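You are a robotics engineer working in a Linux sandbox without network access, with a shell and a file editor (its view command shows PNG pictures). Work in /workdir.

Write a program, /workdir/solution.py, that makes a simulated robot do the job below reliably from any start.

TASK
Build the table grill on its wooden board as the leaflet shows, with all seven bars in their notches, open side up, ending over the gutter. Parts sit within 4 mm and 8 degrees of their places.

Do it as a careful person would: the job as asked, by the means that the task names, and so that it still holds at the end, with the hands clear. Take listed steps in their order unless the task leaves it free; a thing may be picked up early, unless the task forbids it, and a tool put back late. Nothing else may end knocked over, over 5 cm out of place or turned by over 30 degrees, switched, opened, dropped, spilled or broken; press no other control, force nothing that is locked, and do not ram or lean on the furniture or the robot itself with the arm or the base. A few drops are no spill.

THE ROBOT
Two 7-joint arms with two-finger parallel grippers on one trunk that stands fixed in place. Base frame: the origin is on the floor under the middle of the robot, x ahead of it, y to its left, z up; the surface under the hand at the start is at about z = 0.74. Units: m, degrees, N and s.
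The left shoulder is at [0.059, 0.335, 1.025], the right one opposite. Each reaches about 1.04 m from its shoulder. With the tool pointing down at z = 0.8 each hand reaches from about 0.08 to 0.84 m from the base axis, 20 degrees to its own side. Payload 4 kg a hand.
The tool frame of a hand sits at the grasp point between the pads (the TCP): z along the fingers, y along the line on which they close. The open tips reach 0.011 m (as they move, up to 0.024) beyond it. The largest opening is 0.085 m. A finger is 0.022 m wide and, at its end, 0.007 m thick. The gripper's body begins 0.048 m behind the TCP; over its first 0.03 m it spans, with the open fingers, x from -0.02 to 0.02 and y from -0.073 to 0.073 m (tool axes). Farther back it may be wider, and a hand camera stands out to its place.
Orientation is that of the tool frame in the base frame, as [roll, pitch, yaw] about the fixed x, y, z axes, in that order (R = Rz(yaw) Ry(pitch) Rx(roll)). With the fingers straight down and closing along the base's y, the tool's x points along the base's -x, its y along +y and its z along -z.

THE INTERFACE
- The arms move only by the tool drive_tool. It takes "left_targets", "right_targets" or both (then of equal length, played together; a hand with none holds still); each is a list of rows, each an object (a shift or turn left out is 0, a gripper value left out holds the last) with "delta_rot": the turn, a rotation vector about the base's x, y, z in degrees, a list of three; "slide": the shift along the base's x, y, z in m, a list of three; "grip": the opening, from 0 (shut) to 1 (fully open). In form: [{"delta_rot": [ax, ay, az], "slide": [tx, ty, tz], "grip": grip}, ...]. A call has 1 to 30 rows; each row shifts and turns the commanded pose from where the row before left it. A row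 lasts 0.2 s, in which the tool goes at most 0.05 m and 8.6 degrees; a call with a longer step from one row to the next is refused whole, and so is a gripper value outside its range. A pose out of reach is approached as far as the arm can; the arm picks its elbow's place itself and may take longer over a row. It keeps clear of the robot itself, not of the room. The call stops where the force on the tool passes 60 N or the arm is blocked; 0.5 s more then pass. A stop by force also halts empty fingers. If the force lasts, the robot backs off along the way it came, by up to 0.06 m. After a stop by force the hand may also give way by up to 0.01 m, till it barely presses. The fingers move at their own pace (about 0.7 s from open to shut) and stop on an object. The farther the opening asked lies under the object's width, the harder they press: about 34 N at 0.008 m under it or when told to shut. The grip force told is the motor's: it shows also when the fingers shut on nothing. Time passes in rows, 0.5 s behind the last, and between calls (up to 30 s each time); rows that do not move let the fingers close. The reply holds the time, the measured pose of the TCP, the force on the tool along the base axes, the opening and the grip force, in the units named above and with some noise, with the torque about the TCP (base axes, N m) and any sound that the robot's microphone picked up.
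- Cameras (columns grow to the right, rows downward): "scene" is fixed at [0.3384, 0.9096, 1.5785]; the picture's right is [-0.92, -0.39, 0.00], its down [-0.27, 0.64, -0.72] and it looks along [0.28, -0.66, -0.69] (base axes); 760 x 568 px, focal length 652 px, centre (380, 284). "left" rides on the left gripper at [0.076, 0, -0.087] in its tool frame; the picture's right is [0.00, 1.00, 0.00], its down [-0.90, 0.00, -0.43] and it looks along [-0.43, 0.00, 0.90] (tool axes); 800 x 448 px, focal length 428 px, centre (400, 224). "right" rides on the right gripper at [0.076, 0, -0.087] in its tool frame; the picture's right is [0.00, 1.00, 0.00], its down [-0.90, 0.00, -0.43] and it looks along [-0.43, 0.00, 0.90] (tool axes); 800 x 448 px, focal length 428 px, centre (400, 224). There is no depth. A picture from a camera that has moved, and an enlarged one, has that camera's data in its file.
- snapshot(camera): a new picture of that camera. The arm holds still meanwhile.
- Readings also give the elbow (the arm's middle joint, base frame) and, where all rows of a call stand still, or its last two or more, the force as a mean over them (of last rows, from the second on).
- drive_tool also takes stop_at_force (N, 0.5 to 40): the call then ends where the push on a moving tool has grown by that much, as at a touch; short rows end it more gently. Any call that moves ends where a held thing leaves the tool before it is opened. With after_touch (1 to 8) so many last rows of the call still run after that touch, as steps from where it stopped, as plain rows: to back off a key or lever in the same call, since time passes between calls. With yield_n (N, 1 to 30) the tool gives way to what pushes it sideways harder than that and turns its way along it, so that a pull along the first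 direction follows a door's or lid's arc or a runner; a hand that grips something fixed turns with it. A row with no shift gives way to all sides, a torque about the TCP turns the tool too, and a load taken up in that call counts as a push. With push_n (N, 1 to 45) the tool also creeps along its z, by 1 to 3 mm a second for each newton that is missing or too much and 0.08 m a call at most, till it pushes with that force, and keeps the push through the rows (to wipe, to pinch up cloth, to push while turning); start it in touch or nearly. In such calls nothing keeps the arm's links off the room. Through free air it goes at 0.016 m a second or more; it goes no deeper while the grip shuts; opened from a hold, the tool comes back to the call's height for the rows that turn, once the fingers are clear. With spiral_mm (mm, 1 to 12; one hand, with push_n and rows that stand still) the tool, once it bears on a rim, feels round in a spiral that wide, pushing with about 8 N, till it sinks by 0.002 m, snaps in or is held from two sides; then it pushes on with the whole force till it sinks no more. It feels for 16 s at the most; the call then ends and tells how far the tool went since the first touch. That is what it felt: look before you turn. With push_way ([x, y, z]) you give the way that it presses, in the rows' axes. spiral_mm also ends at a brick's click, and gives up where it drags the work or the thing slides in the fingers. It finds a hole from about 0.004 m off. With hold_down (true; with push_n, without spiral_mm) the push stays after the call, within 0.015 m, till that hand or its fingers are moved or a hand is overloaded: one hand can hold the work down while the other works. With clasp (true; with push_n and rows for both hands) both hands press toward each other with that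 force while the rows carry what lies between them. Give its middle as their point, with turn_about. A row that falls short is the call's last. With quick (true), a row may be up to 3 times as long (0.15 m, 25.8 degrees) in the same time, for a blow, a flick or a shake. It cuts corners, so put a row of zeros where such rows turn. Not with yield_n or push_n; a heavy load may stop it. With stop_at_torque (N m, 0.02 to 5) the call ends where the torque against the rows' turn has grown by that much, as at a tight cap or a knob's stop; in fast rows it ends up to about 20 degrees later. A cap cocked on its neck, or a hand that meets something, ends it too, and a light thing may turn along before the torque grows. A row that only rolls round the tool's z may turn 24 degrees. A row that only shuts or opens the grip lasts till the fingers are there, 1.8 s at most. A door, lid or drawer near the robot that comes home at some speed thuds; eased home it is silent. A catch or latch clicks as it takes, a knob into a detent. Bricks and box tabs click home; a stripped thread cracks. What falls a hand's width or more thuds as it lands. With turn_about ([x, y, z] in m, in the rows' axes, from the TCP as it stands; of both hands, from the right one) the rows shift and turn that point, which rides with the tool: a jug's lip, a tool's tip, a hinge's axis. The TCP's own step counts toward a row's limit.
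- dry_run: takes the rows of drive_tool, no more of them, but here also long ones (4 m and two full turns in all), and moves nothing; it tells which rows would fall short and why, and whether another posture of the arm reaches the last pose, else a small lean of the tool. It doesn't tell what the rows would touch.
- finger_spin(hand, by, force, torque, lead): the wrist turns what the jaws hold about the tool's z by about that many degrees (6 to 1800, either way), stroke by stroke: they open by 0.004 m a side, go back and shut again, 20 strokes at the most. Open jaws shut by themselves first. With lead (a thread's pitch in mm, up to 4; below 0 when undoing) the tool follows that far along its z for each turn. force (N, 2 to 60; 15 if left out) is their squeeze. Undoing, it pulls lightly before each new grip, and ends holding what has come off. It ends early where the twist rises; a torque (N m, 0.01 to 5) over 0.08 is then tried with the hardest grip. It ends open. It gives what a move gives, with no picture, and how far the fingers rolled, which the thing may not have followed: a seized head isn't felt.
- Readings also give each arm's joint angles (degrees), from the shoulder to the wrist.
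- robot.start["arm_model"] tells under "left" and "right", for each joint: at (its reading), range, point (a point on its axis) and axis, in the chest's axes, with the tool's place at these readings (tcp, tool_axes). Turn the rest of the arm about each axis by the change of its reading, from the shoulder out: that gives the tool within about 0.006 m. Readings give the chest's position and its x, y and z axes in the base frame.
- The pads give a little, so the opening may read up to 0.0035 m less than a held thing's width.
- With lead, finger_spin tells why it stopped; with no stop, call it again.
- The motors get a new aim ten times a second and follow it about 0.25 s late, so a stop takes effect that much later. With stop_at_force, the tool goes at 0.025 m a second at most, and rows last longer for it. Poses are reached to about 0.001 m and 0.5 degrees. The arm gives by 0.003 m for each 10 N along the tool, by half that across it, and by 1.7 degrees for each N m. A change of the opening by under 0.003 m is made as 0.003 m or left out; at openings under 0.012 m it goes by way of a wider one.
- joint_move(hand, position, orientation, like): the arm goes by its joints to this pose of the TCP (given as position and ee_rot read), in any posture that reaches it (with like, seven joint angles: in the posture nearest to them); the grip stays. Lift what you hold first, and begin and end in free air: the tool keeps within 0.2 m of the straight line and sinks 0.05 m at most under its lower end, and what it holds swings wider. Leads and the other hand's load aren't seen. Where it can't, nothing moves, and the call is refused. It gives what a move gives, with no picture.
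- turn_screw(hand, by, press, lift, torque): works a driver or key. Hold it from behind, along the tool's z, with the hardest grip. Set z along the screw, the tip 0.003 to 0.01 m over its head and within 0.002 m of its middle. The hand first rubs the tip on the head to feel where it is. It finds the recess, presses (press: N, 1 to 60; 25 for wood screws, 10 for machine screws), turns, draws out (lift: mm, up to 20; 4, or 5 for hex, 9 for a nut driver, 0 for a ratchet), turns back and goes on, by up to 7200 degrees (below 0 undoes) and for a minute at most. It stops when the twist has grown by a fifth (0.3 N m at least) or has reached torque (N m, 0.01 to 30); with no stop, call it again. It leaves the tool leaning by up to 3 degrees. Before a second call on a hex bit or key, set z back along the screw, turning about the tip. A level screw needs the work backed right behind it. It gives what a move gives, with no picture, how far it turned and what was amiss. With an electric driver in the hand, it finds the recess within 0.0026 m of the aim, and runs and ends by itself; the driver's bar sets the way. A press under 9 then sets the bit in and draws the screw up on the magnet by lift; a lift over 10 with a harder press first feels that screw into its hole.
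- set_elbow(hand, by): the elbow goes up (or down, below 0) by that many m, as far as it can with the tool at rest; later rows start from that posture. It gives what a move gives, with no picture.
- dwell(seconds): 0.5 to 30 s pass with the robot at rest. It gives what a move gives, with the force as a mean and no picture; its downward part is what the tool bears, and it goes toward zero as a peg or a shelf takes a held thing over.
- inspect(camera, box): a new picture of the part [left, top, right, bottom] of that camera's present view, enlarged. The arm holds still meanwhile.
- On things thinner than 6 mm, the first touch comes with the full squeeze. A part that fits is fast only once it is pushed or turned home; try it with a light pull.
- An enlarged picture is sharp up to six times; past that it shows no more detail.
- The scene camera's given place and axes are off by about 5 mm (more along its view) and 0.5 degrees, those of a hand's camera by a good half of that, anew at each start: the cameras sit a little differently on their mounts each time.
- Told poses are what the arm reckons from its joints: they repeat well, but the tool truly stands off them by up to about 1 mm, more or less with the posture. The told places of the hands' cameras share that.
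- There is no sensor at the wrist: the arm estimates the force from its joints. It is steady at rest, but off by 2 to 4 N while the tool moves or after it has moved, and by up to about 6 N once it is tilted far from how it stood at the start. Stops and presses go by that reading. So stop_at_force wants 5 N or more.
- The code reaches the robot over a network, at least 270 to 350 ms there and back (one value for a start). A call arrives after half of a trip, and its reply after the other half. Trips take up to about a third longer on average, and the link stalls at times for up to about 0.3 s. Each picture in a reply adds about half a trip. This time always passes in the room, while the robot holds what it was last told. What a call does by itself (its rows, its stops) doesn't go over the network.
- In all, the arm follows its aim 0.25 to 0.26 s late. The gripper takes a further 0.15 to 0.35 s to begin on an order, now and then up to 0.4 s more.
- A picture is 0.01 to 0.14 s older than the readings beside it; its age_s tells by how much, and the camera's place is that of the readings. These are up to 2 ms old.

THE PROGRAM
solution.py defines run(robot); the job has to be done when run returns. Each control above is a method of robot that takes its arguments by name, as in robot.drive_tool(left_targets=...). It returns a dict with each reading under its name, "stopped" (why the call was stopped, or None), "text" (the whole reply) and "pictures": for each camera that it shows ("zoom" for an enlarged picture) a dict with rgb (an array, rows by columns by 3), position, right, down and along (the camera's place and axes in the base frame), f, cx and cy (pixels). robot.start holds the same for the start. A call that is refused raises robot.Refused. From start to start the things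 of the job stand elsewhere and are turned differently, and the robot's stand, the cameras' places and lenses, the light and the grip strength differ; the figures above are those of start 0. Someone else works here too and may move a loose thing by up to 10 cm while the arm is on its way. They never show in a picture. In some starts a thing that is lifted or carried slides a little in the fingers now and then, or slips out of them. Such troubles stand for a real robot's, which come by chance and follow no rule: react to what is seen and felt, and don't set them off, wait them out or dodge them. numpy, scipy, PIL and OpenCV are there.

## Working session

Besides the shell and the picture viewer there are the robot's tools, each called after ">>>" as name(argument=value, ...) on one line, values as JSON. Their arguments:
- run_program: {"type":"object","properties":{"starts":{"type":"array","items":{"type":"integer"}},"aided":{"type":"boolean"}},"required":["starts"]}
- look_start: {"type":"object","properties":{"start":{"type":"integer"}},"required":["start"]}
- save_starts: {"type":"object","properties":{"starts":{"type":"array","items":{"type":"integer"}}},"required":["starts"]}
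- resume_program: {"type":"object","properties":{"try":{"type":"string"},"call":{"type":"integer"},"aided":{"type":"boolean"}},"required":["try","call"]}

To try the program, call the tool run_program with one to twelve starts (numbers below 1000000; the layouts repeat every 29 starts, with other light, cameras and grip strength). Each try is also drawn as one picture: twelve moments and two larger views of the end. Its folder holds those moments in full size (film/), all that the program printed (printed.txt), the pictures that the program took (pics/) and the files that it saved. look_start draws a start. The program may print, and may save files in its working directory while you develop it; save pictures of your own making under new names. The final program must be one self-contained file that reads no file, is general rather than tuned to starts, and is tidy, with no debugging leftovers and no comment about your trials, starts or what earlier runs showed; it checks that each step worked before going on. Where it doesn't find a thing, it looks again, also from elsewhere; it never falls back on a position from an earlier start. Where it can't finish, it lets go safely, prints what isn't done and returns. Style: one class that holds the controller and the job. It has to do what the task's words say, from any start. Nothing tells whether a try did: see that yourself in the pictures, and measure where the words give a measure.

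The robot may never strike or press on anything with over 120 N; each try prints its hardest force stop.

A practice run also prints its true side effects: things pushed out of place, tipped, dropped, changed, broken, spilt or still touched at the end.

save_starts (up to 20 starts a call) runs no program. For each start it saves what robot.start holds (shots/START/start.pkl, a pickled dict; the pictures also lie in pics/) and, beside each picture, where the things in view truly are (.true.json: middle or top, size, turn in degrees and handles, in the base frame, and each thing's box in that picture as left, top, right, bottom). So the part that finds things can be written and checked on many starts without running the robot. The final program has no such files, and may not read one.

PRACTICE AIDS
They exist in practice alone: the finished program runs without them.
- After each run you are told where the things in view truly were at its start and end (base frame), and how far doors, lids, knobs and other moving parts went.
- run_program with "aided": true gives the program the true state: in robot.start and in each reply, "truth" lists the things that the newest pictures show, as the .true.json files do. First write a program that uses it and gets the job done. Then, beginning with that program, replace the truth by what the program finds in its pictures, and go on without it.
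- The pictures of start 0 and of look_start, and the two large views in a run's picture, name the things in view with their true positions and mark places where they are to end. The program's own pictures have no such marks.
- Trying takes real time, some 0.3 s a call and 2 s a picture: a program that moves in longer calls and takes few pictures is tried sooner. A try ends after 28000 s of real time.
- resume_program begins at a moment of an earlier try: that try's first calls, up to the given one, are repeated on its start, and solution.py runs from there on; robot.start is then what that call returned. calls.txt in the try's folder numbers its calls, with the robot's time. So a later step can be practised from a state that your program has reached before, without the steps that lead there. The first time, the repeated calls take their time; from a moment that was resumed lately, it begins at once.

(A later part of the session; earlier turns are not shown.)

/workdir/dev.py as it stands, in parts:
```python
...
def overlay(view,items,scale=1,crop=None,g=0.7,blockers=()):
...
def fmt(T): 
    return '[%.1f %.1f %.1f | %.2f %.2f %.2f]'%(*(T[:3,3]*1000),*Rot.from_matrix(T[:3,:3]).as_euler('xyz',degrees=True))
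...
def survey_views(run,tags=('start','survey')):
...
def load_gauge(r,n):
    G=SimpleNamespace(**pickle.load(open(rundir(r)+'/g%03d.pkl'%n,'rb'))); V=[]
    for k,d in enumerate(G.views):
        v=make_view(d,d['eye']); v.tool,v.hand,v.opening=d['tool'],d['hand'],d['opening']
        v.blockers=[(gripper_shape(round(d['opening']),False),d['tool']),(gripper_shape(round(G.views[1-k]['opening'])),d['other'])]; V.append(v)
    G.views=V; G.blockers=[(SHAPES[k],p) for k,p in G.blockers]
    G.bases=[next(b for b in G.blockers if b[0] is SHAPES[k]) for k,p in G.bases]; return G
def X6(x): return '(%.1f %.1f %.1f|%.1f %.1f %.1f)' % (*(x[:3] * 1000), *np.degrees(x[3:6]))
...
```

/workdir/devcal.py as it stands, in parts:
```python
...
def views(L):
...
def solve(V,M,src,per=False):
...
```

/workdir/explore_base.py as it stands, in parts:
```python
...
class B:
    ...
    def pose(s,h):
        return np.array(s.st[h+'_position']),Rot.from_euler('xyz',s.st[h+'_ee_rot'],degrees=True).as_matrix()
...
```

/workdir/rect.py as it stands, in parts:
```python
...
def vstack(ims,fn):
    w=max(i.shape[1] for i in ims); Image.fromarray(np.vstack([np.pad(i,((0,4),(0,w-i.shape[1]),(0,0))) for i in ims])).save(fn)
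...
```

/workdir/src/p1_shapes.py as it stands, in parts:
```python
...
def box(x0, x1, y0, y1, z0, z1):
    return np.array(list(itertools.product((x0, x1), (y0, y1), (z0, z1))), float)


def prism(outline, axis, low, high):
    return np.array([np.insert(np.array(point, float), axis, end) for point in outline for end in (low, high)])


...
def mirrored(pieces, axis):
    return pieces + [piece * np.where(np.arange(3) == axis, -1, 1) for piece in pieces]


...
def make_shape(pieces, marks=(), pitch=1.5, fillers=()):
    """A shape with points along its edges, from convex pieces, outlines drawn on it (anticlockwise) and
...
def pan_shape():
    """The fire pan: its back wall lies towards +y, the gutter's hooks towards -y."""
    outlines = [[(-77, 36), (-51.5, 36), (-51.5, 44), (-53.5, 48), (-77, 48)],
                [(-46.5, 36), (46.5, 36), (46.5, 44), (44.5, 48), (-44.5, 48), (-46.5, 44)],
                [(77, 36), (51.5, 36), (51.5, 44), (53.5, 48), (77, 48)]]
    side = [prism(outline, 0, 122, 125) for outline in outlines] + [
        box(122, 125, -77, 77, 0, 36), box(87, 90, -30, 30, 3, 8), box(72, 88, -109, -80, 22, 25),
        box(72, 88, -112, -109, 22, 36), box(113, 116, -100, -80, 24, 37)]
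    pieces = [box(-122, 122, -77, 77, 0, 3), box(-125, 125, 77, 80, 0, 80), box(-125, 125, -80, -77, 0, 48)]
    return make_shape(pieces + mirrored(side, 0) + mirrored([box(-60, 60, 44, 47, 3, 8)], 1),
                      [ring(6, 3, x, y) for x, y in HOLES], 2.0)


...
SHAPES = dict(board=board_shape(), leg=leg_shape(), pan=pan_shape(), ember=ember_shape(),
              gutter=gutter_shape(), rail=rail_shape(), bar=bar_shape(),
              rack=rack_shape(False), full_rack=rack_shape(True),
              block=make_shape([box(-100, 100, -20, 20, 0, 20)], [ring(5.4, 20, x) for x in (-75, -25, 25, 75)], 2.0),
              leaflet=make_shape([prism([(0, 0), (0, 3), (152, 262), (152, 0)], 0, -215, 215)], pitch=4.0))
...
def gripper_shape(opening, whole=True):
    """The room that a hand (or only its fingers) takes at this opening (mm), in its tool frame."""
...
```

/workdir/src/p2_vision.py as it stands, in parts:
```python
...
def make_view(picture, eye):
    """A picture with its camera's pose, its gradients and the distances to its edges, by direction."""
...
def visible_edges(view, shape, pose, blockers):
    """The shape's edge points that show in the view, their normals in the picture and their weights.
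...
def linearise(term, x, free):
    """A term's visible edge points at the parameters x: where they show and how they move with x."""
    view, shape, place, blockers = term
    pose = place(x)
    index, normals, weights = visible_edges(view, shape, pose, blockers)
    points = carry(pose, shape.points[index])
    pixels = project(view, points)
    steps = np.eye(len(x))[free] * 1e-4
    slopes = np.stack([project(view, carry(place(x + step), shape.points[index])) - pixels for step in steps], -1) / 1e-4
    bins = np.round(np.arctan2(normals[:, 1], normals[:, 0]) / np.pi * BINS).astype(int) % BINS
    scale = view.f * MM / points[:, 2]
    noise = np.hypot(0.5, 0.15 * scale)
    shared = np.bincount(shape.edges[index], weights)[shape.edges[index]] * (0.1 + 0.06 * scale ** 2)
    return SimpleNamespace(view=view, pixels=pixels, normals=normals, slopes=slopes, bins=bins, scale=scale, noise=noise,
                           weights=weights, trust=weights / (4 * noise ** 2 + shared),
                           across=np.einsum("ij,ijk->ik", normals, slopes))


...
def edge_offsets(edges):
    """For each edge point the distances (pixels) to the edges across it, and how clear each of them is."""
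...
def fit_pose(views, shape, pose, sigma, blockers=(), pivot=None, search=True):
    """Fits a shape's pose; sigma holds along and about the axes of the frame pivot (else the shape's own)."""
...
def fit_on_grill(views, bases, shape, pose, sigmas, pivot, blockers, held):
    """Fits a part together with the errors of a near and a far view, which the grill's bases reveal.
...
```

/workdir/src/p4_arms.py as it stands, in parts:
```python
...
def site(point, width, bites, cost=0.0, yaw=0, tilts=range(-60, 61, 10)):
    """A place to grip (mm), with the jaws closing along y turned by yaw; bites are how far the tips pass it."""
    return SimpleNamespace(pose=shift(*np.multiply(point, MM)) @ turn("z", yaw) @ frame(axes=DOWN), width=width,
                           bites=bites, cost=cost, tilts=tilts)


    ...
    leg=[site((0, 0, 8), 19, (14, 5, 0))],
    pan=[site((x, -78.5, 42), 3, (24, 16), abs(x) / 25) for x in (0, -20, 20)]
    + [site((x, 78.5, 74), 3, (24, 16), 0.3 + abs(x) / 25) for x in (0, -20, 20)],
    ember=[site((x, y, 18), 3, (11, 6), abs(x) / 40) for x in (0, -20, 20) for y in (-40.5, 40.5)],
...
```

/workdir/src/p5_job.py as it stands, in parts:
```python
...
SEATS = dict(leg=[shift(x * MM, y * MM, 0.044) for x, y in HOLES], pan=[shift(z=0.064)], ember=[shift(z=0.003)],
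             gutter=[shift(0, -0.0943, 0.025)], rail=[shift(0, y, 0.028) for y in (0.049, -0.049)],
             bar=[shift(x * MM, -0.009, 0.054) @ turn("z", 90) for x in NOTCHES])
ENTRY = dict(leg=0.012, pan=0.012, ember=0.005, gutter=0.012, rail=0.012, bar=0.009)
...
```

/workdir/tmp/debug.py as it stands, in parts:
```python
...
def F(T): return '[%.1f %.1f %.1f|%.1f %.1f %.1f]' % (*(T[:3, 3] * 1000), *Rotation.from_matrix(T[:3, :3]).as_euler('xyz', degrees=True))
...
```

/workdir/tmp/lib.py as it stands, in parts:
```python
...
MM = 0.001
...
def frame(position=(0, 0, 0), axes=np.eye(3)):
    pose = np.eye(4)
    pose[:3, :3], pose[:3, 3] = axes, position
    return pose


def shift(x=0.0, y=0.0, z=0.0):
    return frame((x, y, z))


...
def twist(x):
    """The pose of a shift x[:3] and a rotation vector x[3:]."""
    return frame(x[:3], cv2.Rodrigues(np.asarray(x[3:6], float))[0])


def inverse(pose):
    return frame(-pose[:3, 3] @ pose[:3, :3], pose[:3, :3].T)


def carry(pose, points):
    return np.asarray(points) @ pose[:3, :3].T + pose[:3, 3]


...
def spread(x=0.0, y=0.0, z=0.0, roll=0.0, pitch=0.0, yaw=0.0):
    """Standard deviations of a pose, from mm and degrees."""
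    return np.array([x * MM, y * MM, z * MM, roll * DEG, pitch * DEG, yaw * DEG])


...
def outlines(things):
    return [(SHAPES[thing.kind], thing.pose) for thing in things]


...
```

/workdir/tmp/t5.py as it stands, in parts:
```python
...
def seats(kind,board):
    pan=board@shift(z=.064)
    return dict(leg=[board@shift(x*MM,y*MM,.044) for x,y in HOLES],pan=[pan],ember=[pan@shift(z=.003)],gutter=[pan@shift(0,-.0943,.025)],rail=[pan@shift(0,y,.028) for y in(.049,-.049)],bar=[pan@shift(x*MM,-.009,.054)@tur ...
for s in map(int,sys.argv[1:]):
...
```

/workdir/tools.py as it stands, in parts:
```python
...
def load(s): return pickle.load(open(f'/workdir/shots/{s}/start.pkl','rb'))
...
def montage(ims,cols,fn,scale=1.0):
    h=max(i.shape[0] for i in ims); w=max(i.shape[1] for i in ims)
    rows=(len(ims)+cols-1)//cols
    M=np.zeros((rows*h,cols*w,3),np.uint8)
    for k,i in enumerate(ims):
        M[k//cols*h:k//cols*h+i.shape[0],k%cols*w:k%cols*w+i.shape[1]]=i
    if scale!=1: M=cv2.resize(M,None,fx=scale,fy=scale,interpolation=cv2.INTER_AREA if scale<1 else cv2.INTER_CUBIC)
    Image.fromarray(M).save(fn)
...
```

>>> resume_program(try="011_start13", call=155, aided=true)

```text
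start 13: the program ran to its end; ended at 348 s after 22 calls; force stops 0; side effects: none; picture: runs/012_start13/film.png
truly, at the start (base frame, m): wooden grill board middle [0.547, 0.068, 0.752], turned -94.0 degrees; steel grill leg middle [0.366, 0.174, 0.772], turned -96.0 degrees; steel grill leg middle [0.417, 0.2, 0.772], turned 120.0 degrees; steel grill leg middle [0.358, 0.063, 0.772], turned 139.0 degrees; steel grill leg middle [0.357, 0.114, 0.772], turned -18.0 degrees; black fire pan middle [0.663, 0.388, 0.78], turned -82.0 degrees; brown ember pan middle [0.431, 0.363, 0.752], turned -78.0 degrees; brass grease gutter middle [0.7, 0.062, 0.75], turned 91.0 degrees; notched rail middle [0.679, -0.263, 0.765], turned -82.0 degrees; notched rail middle [0.726, -0.256, 0.765], turned -82.0 degrees; steel channel bar middle [0.478, -0.132, 0.748], turned -89.0 degrees; steel channel bar middle [0.447, -0.171, 0.748], turned -90.0 degrees; steel channel bar middle [0.532, -0.256, 0.748], turned -92.0 degrees; steel channel bar middle [0.366, -0.057, 0.748], turned -1.0 degrees; steel channel bar middle [0.444, -0.298, 0.748], turned -88.0 degrees; steel channel bar middle [0.456, -0.337, 0.748], turned -91.0 degrees
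truly, at the end (base frame, m): wooden grill board middle [0.547, 0.068, 0.752], turned -94.0 degrees; steel grill leg middle [0.614, 0.168, 0.784], turned -84.0 degrees; steel grill leg middle [0.494, 0.176, 0.784], turned 25.0 degrees; steel grill leg middle [0.6, -0.041, 0.784], turned 173.0 degrees; black fire pan middle [0.531, 0.068, 0.844], turned -94.0 degrees; brown ember pan middle [0.548, 0.068, 0.819], turned 86.0 degrees; brass grease gutter middle [0.451, 0.074, 0.841], turned 86.0 degrees; notched rail middle [0.679, -0.263, 0.765], turned -82.0 degrees; notched rail middle [0.726, -0.256, 0.765], turned -82.0 degrees; steel channel bar middle [0.478, -0.132, 0.748], turned -89.0 degrees; steel channel bar middle [0.447, -0.171, 0.748], turned -90.0 degrees; steel channel bar middle [0.532, -0.256, 0.748], turned -92.0 degrees; steel channel bar middle [0.366, -0.057, 0.748], turned -1.0 degrees; steel channel bar middle [0.444, -0.298, 0.748], turned -88.0 degrees; steel channel bar middle [0.456, -0.337, 0.748], turned -91.0 degrees; steel channel bar middle [0.466, -0.419, 0.748], turned 84.0 degrees
held [('black fire pan', [0.531, 0.068, 0.844], -94.0, [0.804, 0.884]), ('brass grease g', [0.451, 0.074, 0.841], 86.0, [0.831, 0.851])]
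released [('brass grease g', [0.451, 0.074, 0.841], 86.0, [0.831, 0.851])]
lifted [('brass grease g', [0.451, 0.074, 0.841], 86.0, [0.831, 0.851])]
close [('brass grease g', [0.451, 0.074, 0.841], 86.0, [0.831, 0.851])]
close [('brass grease g', [0.451, 0.074, 0.841], 86.0, [0.831, 0.851])]
close [('brass grease g', [0.451, 0.074, 0.841], 86.0, [0.831, 0.851])]
end 346.6 seated 2
```

```bash
cd /workdir; cat > tmp/t8.py <<'EOF'
from dev import *
V=pickle.load(open('runs/012_start13/views.pkl','rb')); W=pickle.load(open('runs/011_start13/world.pkl','rb'))
T={t.kind:t.pose for t in W['things']}
ims=[]
for d in V[3:]:
    v=make_view(d,d['eye']); G=T['pan']@shift(0,-.0963,.027)
    r=fit_pose([v],SHAPES['pan'],T['pan'],spread(1.5,1.5,0,0,0,.3),[(SHAPES['gutter'],G)]); print(X6(r.step),r.quality)
    ims.append(overlay(v,[(SHAPES['pan'],r.pose)],g=.45,blockers=[(SHAPES['gutter'],G)]))
montage(ims,2,'tmp/m1.png',1)
EOF
./py tmp/t8.py
```

```text
(-0.6 1.4 0.0|0.0 0.0 -0.0) 0.6275920582406035
(-0.5 1.0 0.0|0.0 0.0 -0.1) 0.5475272259005738
(-0.3 1.9 0.0|0.0 0.0 0.1) 0.7158160612711417
```

View /workdir/tmp/m1.png

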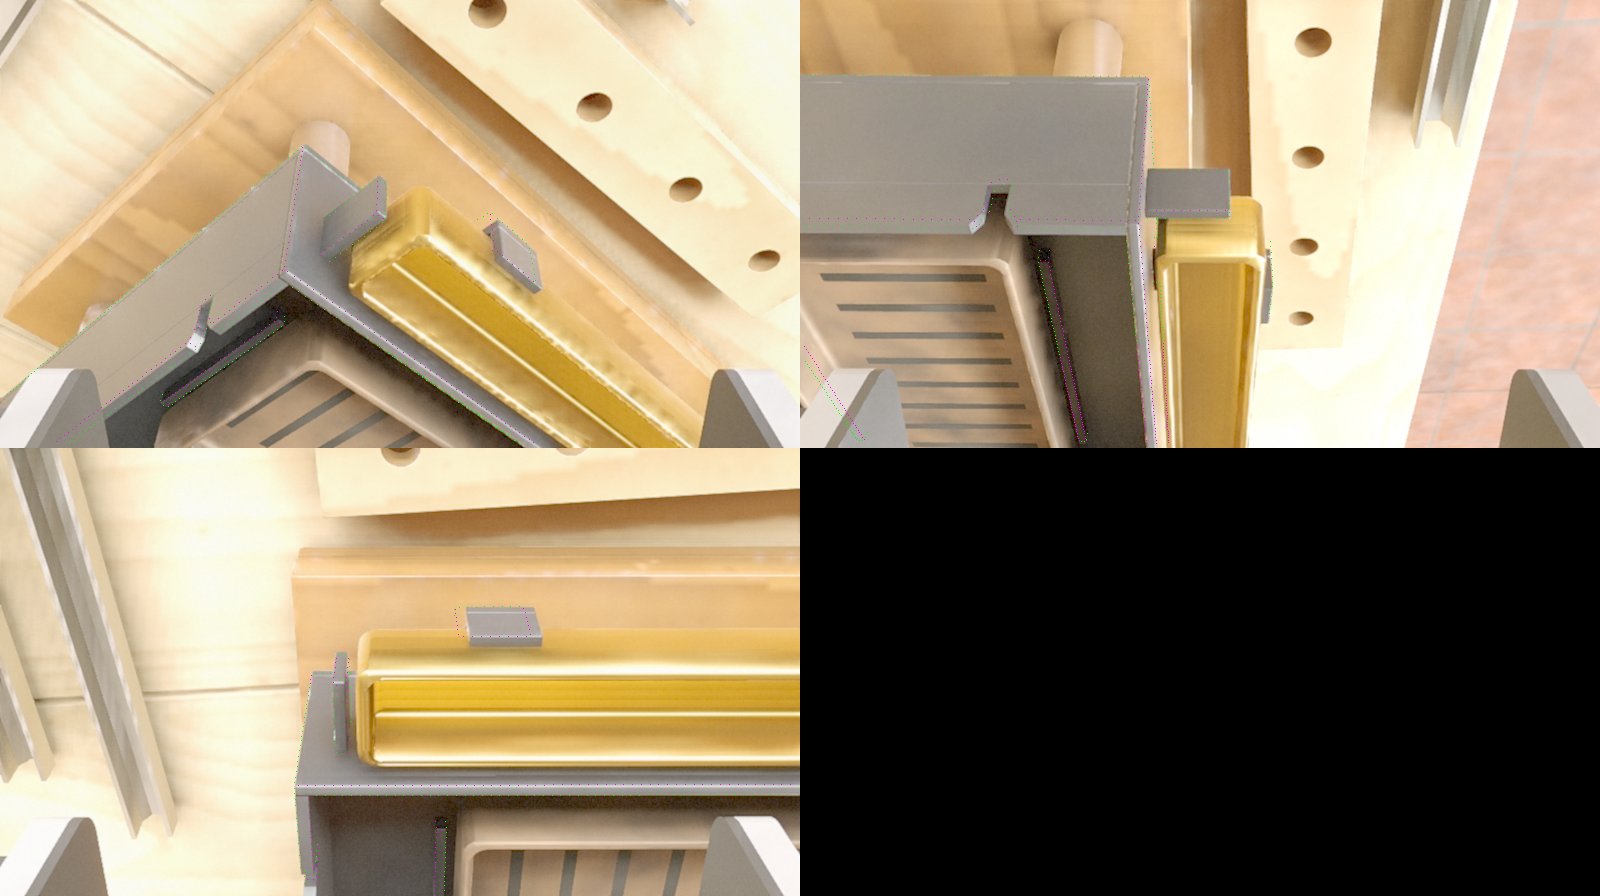

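```bash
cd /workdir; cat > tmp/t9.py <<'EOF'
from dev import *
V=pickle.load(open('runs/012_start13/views.pkl','rb')); W=pickle.load(open('runs/011_start13/world.pkl','rb'))
T={t.kind:t.pose for t in W['things']}
D=dict(top=50,slot=38,cham=45,s0=46.5,s1=51.5,c=2.5,h0=69,h1=85,hy0=-112,hy1=-109,hz0=24,hz1=27,hz2=39,t0=113.5,t1=116.5,ty=-100,tz0=24,tz1=39,L=125,W=80,w=3)
def pieces(D):
    d=SimpleNamespace(**D); Wi=d.W-d.w; Li=d.L-d.w
    o=[[(-Wi,d.slot),(-d.s1,d.slot),(-d.s1,d.cham),(-d.s1-d.c,d.top),(-Wi,d.top)],[(-d.s0,d.slot),(d.s0,d.slot),(d.s0,d.cham),(d.s0-d.c,d.top),(-d.s0+d.c,d.top),(-d.s0,d.cham)]]
    o.append([(-y,z) for y,z in o[0]])
    side=[prism(k,0,Li,d.L) for k in o]+[box(Li,d.L,-Wi,Wi,0,d.slot),box(d.h0,d.h1,d.hy1,-d.W,d.hz0,d.hz1),box(d.h0,d.h1,d.hy0,d.hy1,d.hz0,d.hz2),box(d.t0,d.t1,d.ty,-d.W,d.tz0,d.tz1)]
    return [box(-Li,Li,-Wi,Wi,0,3),box(-d.L,d.L,Wi,d.W,0,80),box(-d.L,d.L,-d.W,-Wi,0,d.top)]+mirrored(side,0)
views=[make_view(d,d['eye']) for d in V[3:]]
G=T['pan']@shift(0,-.0963,.027); poses=[T['pan']@shift(-.0005,.0014,0) for v in views]
for n in (35,39,43):
    g=load_gauge('011',n); views.append(g.views[1]); poses.append(g.bases[1][1]); 
    views[-1].blockers+= [(SHAPES['gutter'],g.pose)]
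for v in views[:3]: v.blockers=[(SHAPES['gutter'],G),(gripper_shape(85,False),v.eye@inverse(W['mounts']['right']))]
for k in range(len(views)):
    views[k].blockers.append((SHAPES['ember'],poses[k]@shift(z=.003)))
names=[k for k in D if k not in('L','W')]
D0=dict(D)
for it in range(6):
    P=pieces(D); sh=make_shape(P,pitch=.5); C=np.vstack(P)
    # each edge point as a blend of its edge's corners
    dC=np.stack([np.vstack(pieces({**D,k:D[k]+.01}))-C for k in names],-1)/.01
    A=np.zeros((len(sh.points),3,len(names)))
    for e in np.unique(sh.edges):
        i=np.flatnonzero(sh.edges==e); p=sh.points[i[0]]/MM; t=sh.tangents[i[0]]; s=(C-p)@t; on=np.linalg.norm(C-p-s[:,None]*t,axis=1)<1e-3
        a=np.flatnonzero(on&(s<0)); b=np.flatnonzero(on&(s>0)); a=a[s[a].argmax()]; b=b[s[b].argmin()]
        A[i]=(dC[a]+dC[b])/2
    N=len(names)+6*len(views); H=np.diag(np.r_[np.full(len(names),1/2.**2),np.tile([1/2.**2]*3+[1/.4**2]*3,len(views))]); g=np.r_[[(D0[k]-D[k])/4 for k in names],np.zeros(6*len(views))]
    for k,v in enumerate(views):
        if it==0: poses[k]=fit_pose([v],sh,poses[k],spread(1,1,1,.3,.3,.3)).pose
        Pc=inverse(v.eye)@poses[k]; E=linearise((v,sh,lambda x:Pc@twist(x),[]),np.zeros(6),np.arange(6)); idx,_,_=visible_edges(v,sh,Pc,[])
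        off,cl=edge_offsets(E); bel=cl*np.exp(-.5*(off/((2.5 if it<3 else 1.3)*E.noise[:,None]))**2); bel*=(E.trust/(bel.sum(1)+.15))[:,None]
        J=np.zeros((len(idx),N)); J[:,:len(names)]=np.einsum('ij,ijk->ik',E.across[:,:3]*MM,A[idx]); J[:,len(names)+6*k:][:,:6]=E.across*spread(1,1,1,1,1,1)
        H+=J.T*bel.sum(1)@J; g+=J.T@(bel*off).sum(1)
    x=np.linalg.solve(H,g)
    for k,n in enumerate(names): D[n]+=x[k]
    for k in range(len(views)): poses[k]=poses[k]@twist(x[len(names)+6*k:][:6]*spread(1,1,1,1,1,1))
sd=np.sqrt(np.diag(np.linalg.inv(H)))
print({n:'%.1f+-%.1f'%(D[n],s) for n,s in zip(names,sd)})
sh=make_shape(pieces(D),pitch=1)
montage([overlay(v,[(sh,p)],g=.45) for v,p in list(zip(views,poses))[:4]],2,'tmp/m1.png',1)
for v,p in list(zip(views,poses))[:3]:
    v.blockers=v.blockers[1:]; r=fit_pose([v],SHAPES['gutter'],p@shift(0,-.0955,.027),spread(1.5,1.5,0,0,0,.3),[(sh,p)]); print(fmt(inverse(p)@r.pose),r.quality,fmt(inverse(T['pan'])@p))
EOF
./py tmp/t9.py
```

```text
{'top': '50.4+-0.2', 'slot': '38.1+-0.2', 'cham': '45.9+-0.6', 's0': '45.5+-0.1', 's1': '50.8+-0.1', 'c': '1.8+-0.2', 'h0': '70.6+-0.3', 'h1': '86.3+-0.3', 'hy0': '-112.0+-0.2', 'hy1': '-109.2+-0.4', 'hz0': '24.3+-0.4', 'hz1': '26.6+-0.4', 'hz2': '38.1+-0.5', 't0': '114.2+-0.2', 't1': '116.7+-0.2', 'ty': '-99.8+-0.2', 'tz0': '24.2+-0.3', 'tz1': '38.1+-0.3', 'w': '2.3+-0.1'}
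[-0.5 -95.9 27.0 | 0.00 0.00 0.05] 0.5716616798770852 [-0.4 1.8 -0.0 | 0.39 0.10 -0.48]
[-0.3 -95.9 27.0 | 0.00 0.00 0.10] 0.7389348863643456 [-0.6 1.8 0.4 | 0.25 0.28 -0.44]
[0.2 -95.7 27.0 | -0.00 0.00 0.03] 0.6567877981132302 [-0.1 2.1 0.4 | 0.63 -0.09 -0.36]
```

View /workdir/tmp/m1.png

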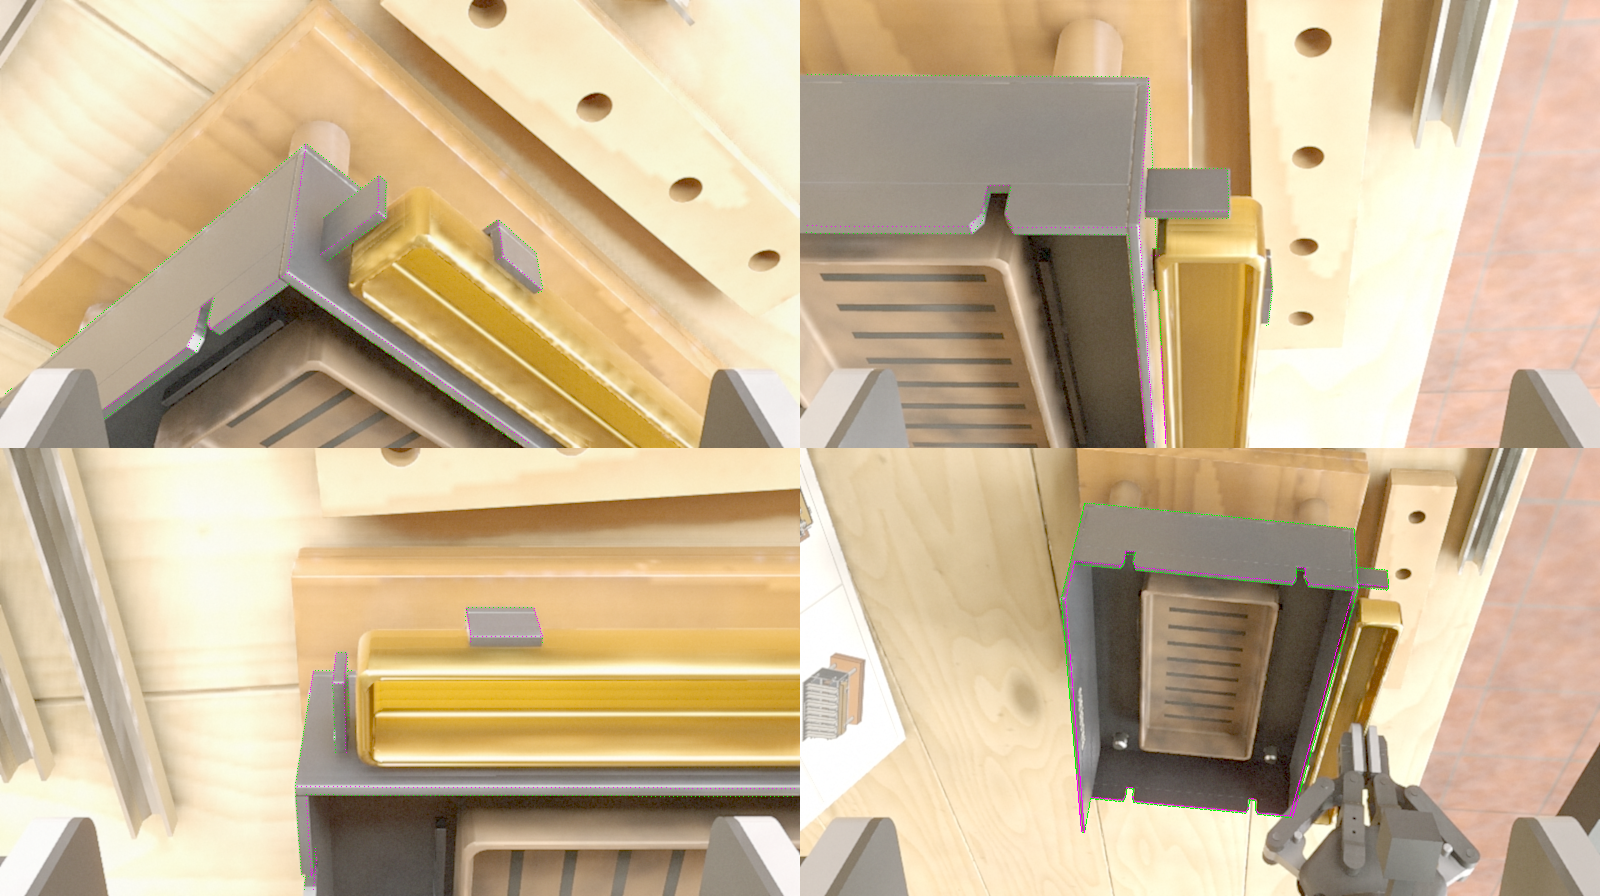

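```bash
cd /workdir; grep -A8 "PLAN pan" runs/011_start13/log.txt | grep -o "w [0-9.]*" | tr '\n' ' '; grep -A14 -E "PLAN (pan|ember|rail)" runs/011_start13/log.txt | grep -o "w [0-9.]*" | tr '\n' ' '; python3 - <<'EOF'
s=open('/workdir/tmp/t9.py').read()
s=s.replace("D=dict(top=50,slot=38,cham=45,s0=46.5,s1=51.5,c=2.5,h0=69,h1=85,hy0=-112,hy1=-109,hz0=24,hz1=27,hz2=39,t0=113.5,t1=116.5,ty=-100,tz0=24,tz1=39,L=125,W=80,w=3)",
"D=dict(top=50,slot=38,cham=45.5,s0=45.5,s1=50.5,c=2,h0=70.5,h1=86.5,hy0=-112,hy1=-109.3,hz0=24,hz1=26.5,hz2=38,t0=114,t1=116.5,ty=-100,tz0=24,tz1=38,L=125,W=80,w=2.5,back=80,rx0=87,rx1=90,rxl=30,ry0=44,ry1=47,ryl=60,rz=8)")
s=s.replace("box(-d.L,d.L,Wi,d.W,0,80)","box(-d.L,d.L,Wi,d.W,0,d.back),*mirrored([box(d.rx0,d.rx1,-d.rxl,d.rxl,3,d.rz)],0),*mirrored([box(-d.ryl,d.ryl,d.ry0,d.ry1,3,d.rz)],1)")
i=s.index("for n in (35"); j=s.index("names=")
s=s[:i]+'''for v in views[:3]: v.blockers=[(SHAPES['gutter'],G),(gripper_shape(85,False),v.eye@inverse(W['mounts']['right'])),(SHAPES['ember'],poses[0]@shift(z=.003))]
for n in (22,25,27,30,32,43,45,50,52,55,57,60,67,70):
    g=load_gauge('011',n)
    for v in g.views:
        views.append(v); poses.append(g.pose if g.kind=='pan' else g.bases[1][1])
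        v.blockers+=[b for b in g.blockers if b[0] is not SHAPES['pan'] and b[1][2,3]>.79]+([] if g.kind=='pan' else [(SHAPES[g.kind],g.pose)])
'''+s[j:]
s=s.replace("list(zip(views,poses))[:4]]","[list(zip(views,poses))[k] for k in (5,6,17,18)]]")
open('/workdir/tmp/t9b.py','w').write(s)
EOF
./py tmp/t9b.py
```

```text
w 45.1 w 23.0 w 22.7 w 3.2 w 3.2 w 45.1 w 23.0 w 22.7 w 3.2 w 3.2 w 3.2 w 3.2 w 44.8 w 22.7 w 22.7 w 2.9 w 2.9 w 2.9 w 2.9 w 14.7 w 45.1 w 24.3 w 24.3 w 24.3 w 24.3 w 24.3 w 3.8 w 3.8 w 3.8 w 44.8 w 24.0 w 24.0 w 24.0 w 24.0 w 3.8 w 3.8 w 3.8 {'top': '50.0+-0.1', 'slot': '37.8+-0.2', 'cham': '45.3+-0.4', 's0': '45.4+-0.1', 's1': '50.7+-0.1', 'c': '1.8+-0.1', 'h0': '69.9+-0.1', 'h1': '86.5+-0.1', 'hy0': '-111.7+-0.1', 'hy1': '-109.1+-0.1', 'hz0': '24.6+-0.2', 'hz1': '25.3+-0.2', 'hz2': '36.8+-0.2', 't0': '114.3+-0.1', 't1': '116.5+-0.1', 'ty': '-99.6+-0.1', 'tz0': '23.9+-0.2', 'tz1': '37.9+-0.2', 'w': '2.5+-0.0', 'back': '79.2+-0.2', 'rx0': '87.2+-0.2', 'rx1': '90.0+-0.2', 'rxl': '29.9+-0.3', 'ry0': '43.8+-0.1', 'ry1': '47.1+-0.1', 'ryl': '59.6+-0.2', 'rz': '8.1+-0.2'}
[-0.4 -95.7 27.0 | -0.00 0.00 -0.01] 0.5507648491863838 [-0.5 1.1 0.5 | 0.27 0.19 -0.32]
[-0.0 -95.7 27.0 | 0.00 0.00 0.18] 0.7375255934041745 [-0.4 1.1 0.7 | 0.07 0.25 -0.30]
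[0.1 -95.7 27.0 | -0.00 0.00 0.00] 0.6813846964537061 [-0.2 2.5 -0.3 | 0.37 0.15 -0.32]
```

View /workdir/tmp/m1.png

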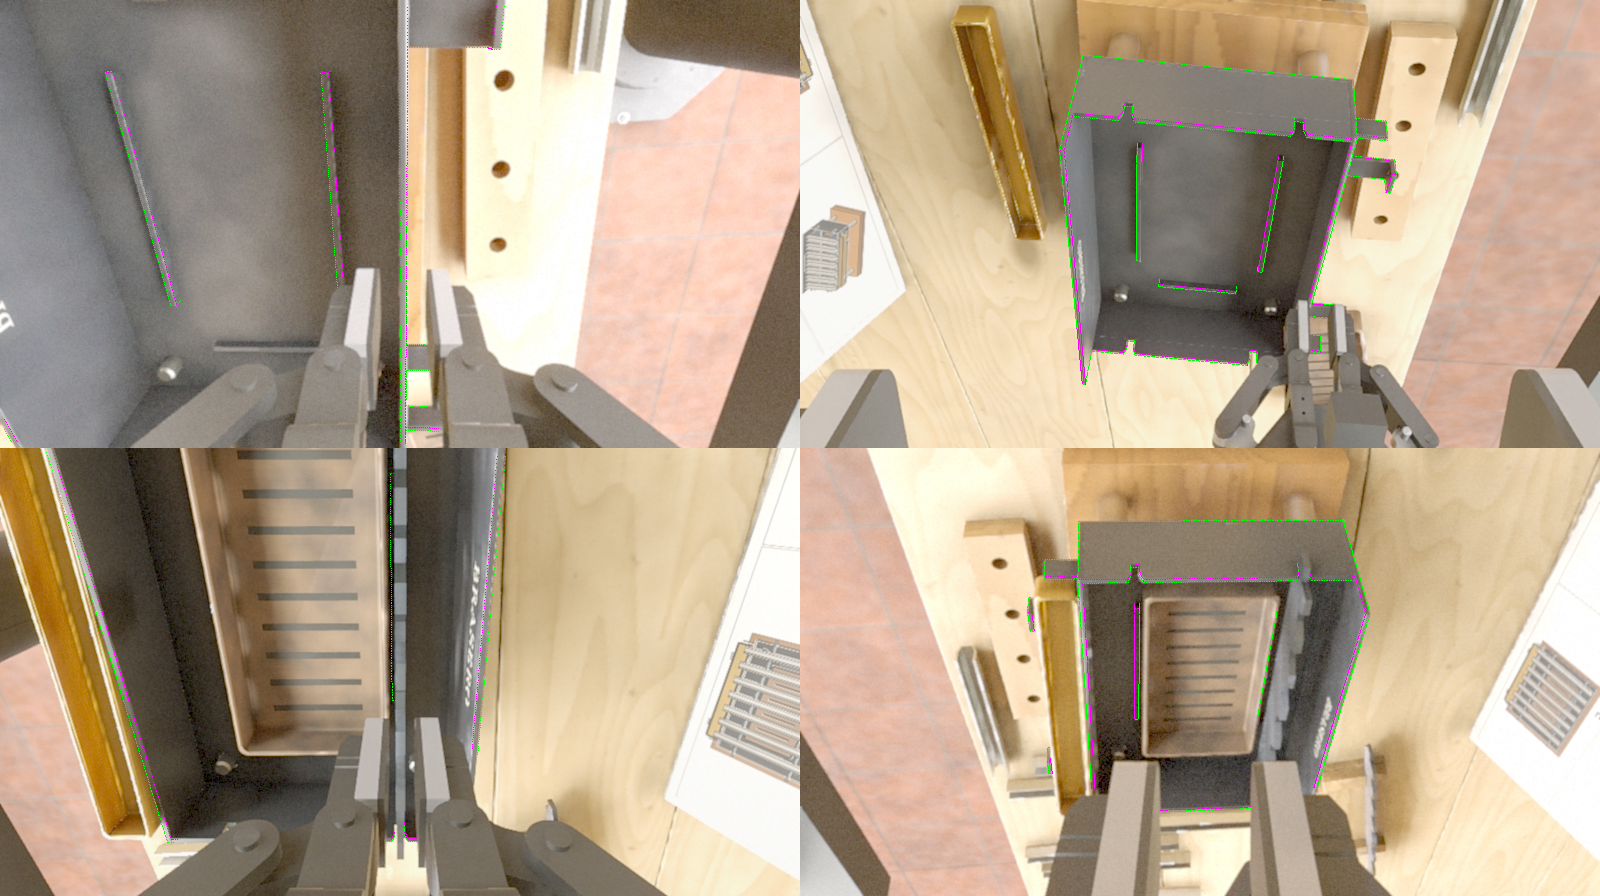

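```bash
cd /workdir; python3 - <<'EOF'
p='src/p1_shapes.py'; s=open(p).read()
i=s.index('    outlines = [[(-77, 36)'); j=s.index('    return make_shape(pieces + mirrored(side, 0)')
s=s[:i]+'''    outer = [(77.5, 38), (50.6, 38), (50.6, 45.5), (52.5, 50), (77.5, 50)]
    inner = [(-45.4, 38), (45.4, 38), (45.4, 45.5), (43.5, 50), (-43.5, 50), (-45.4, 45.5)]
    side = mirrored([prism(outer, 0, 122.5, 125)], 1) + [
        prism(inner, 0, 122.5, 125), box(122.5, 125, -77.5, 77.5, 0, 38), box(87, 90, -30, 30, 3, 8),
        box(70, 86.3, -109.2, -80, 24.3, 26.7), box(70, 86.3, -111.8, -109.2, 24.3, 37.5), box(114.2, 116.6, -99.8, -80, 24, 38)]
    pieces = [box(-122.5, 122.5, -77.5, 77.5, 0, 3), box(-125, 125, 77.5, 80, 0, 79.6), box(-125, 125, -80, -77.5, 0, 50)]
'''+s[j:]
open(p,'w').write(s)
p='src/p5_job.py'; s=open(p).read()
s=s.replace("gutter=[shift(0, -0.0943, 0.025)], rail=[shift(0, y, 0.028) for y in (0.049, -0.049)]","gutter=[shift(0, -0.0946, 0.027)], rail=[shift(0, y, 0.03) for y in (0.048, -0.048)]").replace("-0.009, 0.054)","-0.009, 0.056)")
open(p,'w').write(s)
p='src/p4_arms.py'; s=open(p).read()
s=s.replace("site((x, -78.5, 42), 3","site((x, -78.7, 44), 3").replace("site((x, 78.5, 74), 3","site((x, 78.7, 74), 3")
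open(p,'w').write(s)
p='tmp/t5.py'; s=open(p).read()
s=s.replace("-.0943,.025","-.0946,.027").replace("y,.028) for y in(.049,-.049)","y,.03) for y in(.048,-.048)").replace(".054",".056"); open(p,'w').write(s)
EOF
cat > tmp/t10.py <<'EOF'
from dev import *
import sys
rng=np.random.default_rng(1)
for n in map(int,sys.argv[2:]):
    G=load_gauge(sys.argv[1],n); t=time.time(); F=lambda pose,sg: fit_on_grill(G.views,G.bases,SHAPES[G.kind],pose,sg,G.pivot,G.blockers,True)
    r0=F(G.pose,[spread(1.5,.3,1,1,1.5,.5)]); out='%d %s q%.2f b%.2f %s:'%(n,G.kind,r0.quality,r0.base_quality,X6(r0.step))
    ref=inverse(r0.error)@r0.pose
    for k in range(5):
        d=spread(5,0,5,0,6,0)*rng.normal(size=6)*(k>0); P=G.pivot@twist(d)@inverse(G.pivot)@ref
        r=F(P,[spread(5,.4,5,1.5,8,1)]); qt=F(P,[spread(1,.3,.7,1,.7,.5)]).quality; e=inverse(G.pivot)@inverse(r.error)@r.pose@inverse(ref)@G.pivot
        out+=' [%.1f %.1f %.1f q%.2f/%.2f]'%(e[0,3]*1e3,e[2,3]*1e3,np.degrees(e[0,2]),r.quality,qt)
    print(out,flush=True)
EOF
(./py tmp/t10.py 011 2 3 22 27 32 33 34 > tmp/o1.txt &  ./py tmp/t10.py 011 45 46 52 53 57 58 67 68 > tmp/o2.txt; wait); cat tmp/o1.txt tmp/o2.txt
```

```text
2 leg q0.69 b0.90 (-0.2 -0.0 -0.0|-0.3 -0.9 0.0): [0.0 -0.1 -0.1 q0.68/0.69] [-0.0 -0.0 -0.0 q0.67/0.67] [0.0 -0.1 -0.1 q0.65/0.55] [-0.0 0.0 -0.0 q0.66/0.47] [-0.1 0.1 0.0 q0.66/0.15]
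3 leg q0.61 b0.90 (0.1 -0.0 0.0|0.0 0.2 0.0): [-3.5 4.4 5.7 q0.61/0.61] [-3.5 4.4 5.7 q0.60/0.33] [-3.5 4.4 5.7 q0.61/0.61] [-3.5 4.4 5.7 q0.61/0.59] [0.0 -0.0 -0.0 q0.62/0.22]
22 pan q0.68 b0.81 (-0.0 -0.1 -0.3|-0.9 -0.0 -0.0): [0.5 -0.2 -0.0 q0.67/0.68] [2.0 -0.4 -0.0 q0.69/0.28] [-0.0 -0.1 -0.0 q0.68/0.63] [0.1 -0.1 -0.0 q0.67/0.12] [2.0 -0.4 -0.0 q0.69/0.69]
27 ember q0.83 b0.67 (-0.1 -0.0 0.7|-0.8 0.1 0.1): [-0.0 0.0 -0.0 q0.83/0.83] [-0.0 -0.0 -0.0 q0.83/0.38] [-0.0 0.1 -0.0 q0.83/0.44] [-0.0 -0.0 -0.0 q0.83/0.54] [-0.0 0.0 -0.0 q0.83/0.37]
32 gutter q0.71 b0.66 (-0.5 0.2 -0.3|-0.0 -0.6 0.1): [-0.4 -0.8 -0.6 q0.75/0.73] [-1.2 -2.2 -1.8 q0.73/0.65] [-3.3 -0.3 -2.1 q0.69/0.70] [-0.4 -2.2 -1.5 q0.73/0.67] [-0.1 -0.9 -0.6 q0.75/0.62]
33 gutter q0.64 b0.61 (-1.0 0.1 -0.1|-0.2 -0.0 -0.0): [-0.8 0.1 -0.4 q0.66/0.65] [-3.4 -2.1 -3.4 q0.73/0.35] [-6.7 7.0 0.3 q0.70/0.37] [-3.4 -2.3 -3.1 q0.62/0.65] [-4.2 1.2 -1.0 q0.70/0.42]
34 gutter q0.73 b0.64 (-0.2 0.0 -0.1|0.2 -0.8 0.0): [-2.0 7.1 0.9 q0.83/0.75] [-6.6 4.6 -0.9 q0.75/0.67] [0.3 6.7 4.0 q0.83/0.40] [-4.9 9.7 0.8 q0.82/0.27] [-6.7 4.9 -0.8 q0.75/0.76]
45 rail q0.52 b0.54 (-0.7 -0.0 1.0|-0.1 -0.6 -0.1): [0.0 -0.1 0.4 q0.54/0.53] [0.0 -0.1 0.4 q0.54/0.32] [5.5 -6.0 -0.5 q0.49/0.26] [2.4 -2.4 0.1 q0.52/0.28] [-15.0 -5.4 -0.1 q0.48/0.42]
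46 rail q0.64 b0.56 (-1.1 -0.0 0.7|-0.1 0.8 0.0): [-0.2 0.2 0.1 q0.64/0.64] [-0.3 0.4 -0.0 q0.63/0.39] [0.6 -0.6 0.2 q0.63/0.64] [-0.2 0.2 0.1 q0.64/0.53] [0.7 -0.6 0.1 q0.62/0.13]
52 rail q0.41 b0.61 (0.2 0.1 0.4|-0.4 0.4 -0.1): [-0.0 0.1 0.1 q0.39/0.39] [1.3 -0.8 2.3 q0.44/0.44] [-0.0 0.2 0.1 q0.39/0.29] [-0.1 0.2 0.1 q0.40/0.23] [0.1 0.0 0.2 q0.40/0.37]
53 rail q0.60 b0.60 (0.9 -0.2 -0.3|1.2 1.7 0.1): [0.2 -0.1 0.4 q0.62/0.62] [0.3 -0.3 0.3 q0.62/0.50] [0.4 -0.1 0.7 q0.61/0.47] [0.6 -0.5 0.8 q0.62/0.47] [0.3 -0.2 0.3 q0.62/0.47]
57 bar q0.82 b0.59 (0.1 -0.0 0.2|0.2 0.2 -0.0): [-0.0 0.1 -0.0 q0.81/0.82] [-0.0 0.1 0.0 q0.82/0.42] [-0.0 0.1 -0.0 q0.82/0.83] [0.0 0.0 0.0 q0.83/0.54] [5.2 0.1 -0.0 q0.81/0.80]
58 bar q0.74 b0.56 (-0.1 -0.0 -0.2|0.1 -0.3 -0.0): [0.0 -0.1 -0.0 q0.74/0.73] [3.4 -0.2 0.2 q0.76/0.35] [-0.0 0.1 0.1 q0.73/0.37] [0.0 -0.1 -0.0 q0.74/0.74] [-0.0 -0.0 0.1 q0.75/0.54]
67 bar q0.66 b0.61 (-0.6 -0.0 0.9|-0.8 0.0 -0.1): [-0.1 0.5 0.0 q0.66/0.67] [-0.1 0.3 0.0 q0.66/0.38] [-0.0 0.5 -0.0 q0.66/0.23] [-0.1 0.6 -0.0 q0.67/0.33] [-0.1 0.3 0.0 q0.66/0.44]
68 bar q0.52 b0.59 (-0.5 -0.1 0.4|-0.6 0.2 0.0): [-0.1 0.2 0.0 q0.51/0.52] [0.7 -11.3 0.0 q0.56/0.49] [-7.9 -11.2 0.0 q0.55/0.33] [-1.2 15.3 -0.0 q0.49/0.38] [0.7 -11.2 -0.0 q0.56/0.42]
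```

```bash
cd /workdir; cat > tmp/t11.py <<'EOF'
from dev import *
import sys
rng=np.random.default_rng(0); res={}
for s in map(int,sys.argv[1:]):
    views=survey_views(f'006_start{s}'); things=pickle.load(open(f'tmp/things{s}.pkl','rb'))
    for t in things:
        others=outlines([o for o in things if o is not t]); mid=frame(carry(t.pose,(SHAPES[t.kind].low+SHAPES[t.kind].high)/2))
        r=fit_pose(views,SHAPES[t.kind],t.pose,spread(2,2,yaw=1),others,mid); res.setdefault(t.kind,[[],[],[]])[0].append(r.quality)
        a=rng.uniform(0,6.3); d=rng.uniform(.02,.1)
        for k,P in ((1,shift(d*np.cos(a),d*np.sin(a))@t.pose),(2,t.pose@shift(d*np.sign(a-3)))):
            if t.kind=='leg' and k==2: continue
            r=fit_pose(views,SHAPES[t.kind],P,spread(2,2,yaw=1),others,frame(carry(P,(SHAPES[t.kind].low+SHAPES[t.kind].high)/2))); res[t.kind][k].append(r.quality)
for k,v in res.items(): print(k,'true',np.round(np.sort(v[0])[:4],2),'moved',np.round(np.sort(v[1])[-3:],2),'lengthwise',np.round(np.sort(v[2])[-3:],2))
EOF
(./py tmp/t11.py 0 1 2 3 5 > tmp/o1.txt &  ./py tmp/t11.py 6 7 9 10 > tmp/o2.txt; wait); cat tmp/o1.txt tmp/o2.txt; cat tmp/t1.py
```

```text
board true [0.53 0.55 0.65 0.69] moved [0.1  0.11 0.14] lengthwise [0.24 0.24 0.27]
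pan true [0.53 0.55 0.59 0.6 ] moved [0.05 0.05 0.08] lengthwise [0.24 0.24 0.32]
leaflet true [0.54 0.58 0.62 0.64] moved [0.13 0.19 0.45] lengthwise [0.45 0.5  0.55]
block true [0.45 0.55 0.59 0.64] moved [0.19 0.22 0.36] lengthwise [0.25 0.31 0.44]
gutter true [0.6  0.61 0.67 0.67] moved [0.21 0.24 0.43] lengthwise [0.33 0.42 0.43]
ember true [0.5  0.61 0.63 0.67] moved [0.32 0.53 0.54] lengthwise [0.47 0.55 0.59]
full_rack true [0.44 0.48 0.5  0.51] moved [0.09 0.11 0.13] lengthwise [0.26 0.27 0.3 ]
leg true [0.43 0.45 0.46 0.5 ] moved [0.12 0.16 0.21] lengthwise []
bar true [0.44 0.5  0.5  0.51] moved [0.35 0.41 0.56] lengthwise [0.39 0.4  0.46]
board true [0.45 0.7  0.73 0.77] moved [0.05 0.07 0.13] lengthwise [0.21 0.26 0.27]
pan true [0.52 0.62 0.62 0.64] moved [0.07 0.18 0.24] lengthwise [0.2  0.24 0.28]
gutter true [0.55 0.73 0.76 0.76] moved [0.28 0.39 0.39] lengthwise [0.3  0.38 0.51]
ember true [0.56 0.62 0.64 0.74] moved [0.23 0.34 0.45] lengthwise [0.4  0.53 0.55]
block true [0.47 0.61 0.65 0.67] moved [0.17 0.24 0.27] lengthwise [0.29 0.43 0.47]
full_rack true [0.45 0.51 0.51 0.52] moved [0.07 0.08 0.22] lengthwise [0.23 0.23 0.24]
leg true [0.39 0.39 0.42 0.44] moved [0.13 0.13 0.15] lengthwise []
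bar true [0.44 0.46 0.48 0.48] moved [0.27 0.28 0.37] lengthwise [0.39 0.49 0.55]
leaflet true [0.58 0.6  0.61] moved [0.08 0.12 0.48] lengthwise [0.4  0.45 0.5 ]
from dev import *
import sys
for s in map(int,sys.argv[1:]):
    views=survey_views(f'006_start{s}'); t=time.time()
    for v in views: v.clues=clue_maps(v)
    TT=true_things(s); things=[]; area=table_area(views)
    for wanted in (dict(board=1,pan=1,leaflet=1),dict(ember=1,gutter=1,block=1,full_rack=1),dict(bar=8,leg=5)):
        things+=find(views,wanted,things,area,lambda k:RESTS['leg'] if k=='leg' else [LEVEL])
    d=lambda t:min([np.linalg.norm((t.pose-T)[:3,3]) for k,T in TT if k==t.kind]+[.999])*1000
    ij=np.argwhere(area)
    print(s,' '.join('%s %.2f(%d)'%(t.kind[:3],t.score,d(t)) for t in things).replace('(999)',''),'t %.1f'%(time.time()-t),GRID_X[ij[:,0].min()].round(3),GRID_Y[ij[:,1].min()].round(3),GRID_Y[ij[:,1].max()].round(3))
    montage([overlay(v,[(SHAPES[t.kind],t.pose) for t in things]) for v in views[2:5]+views[6:9]],2,f'tmp/d{s}.png',0.9)
    pickle.dump(things,open(f'tmp/things{s}.pkl','wb'))
```

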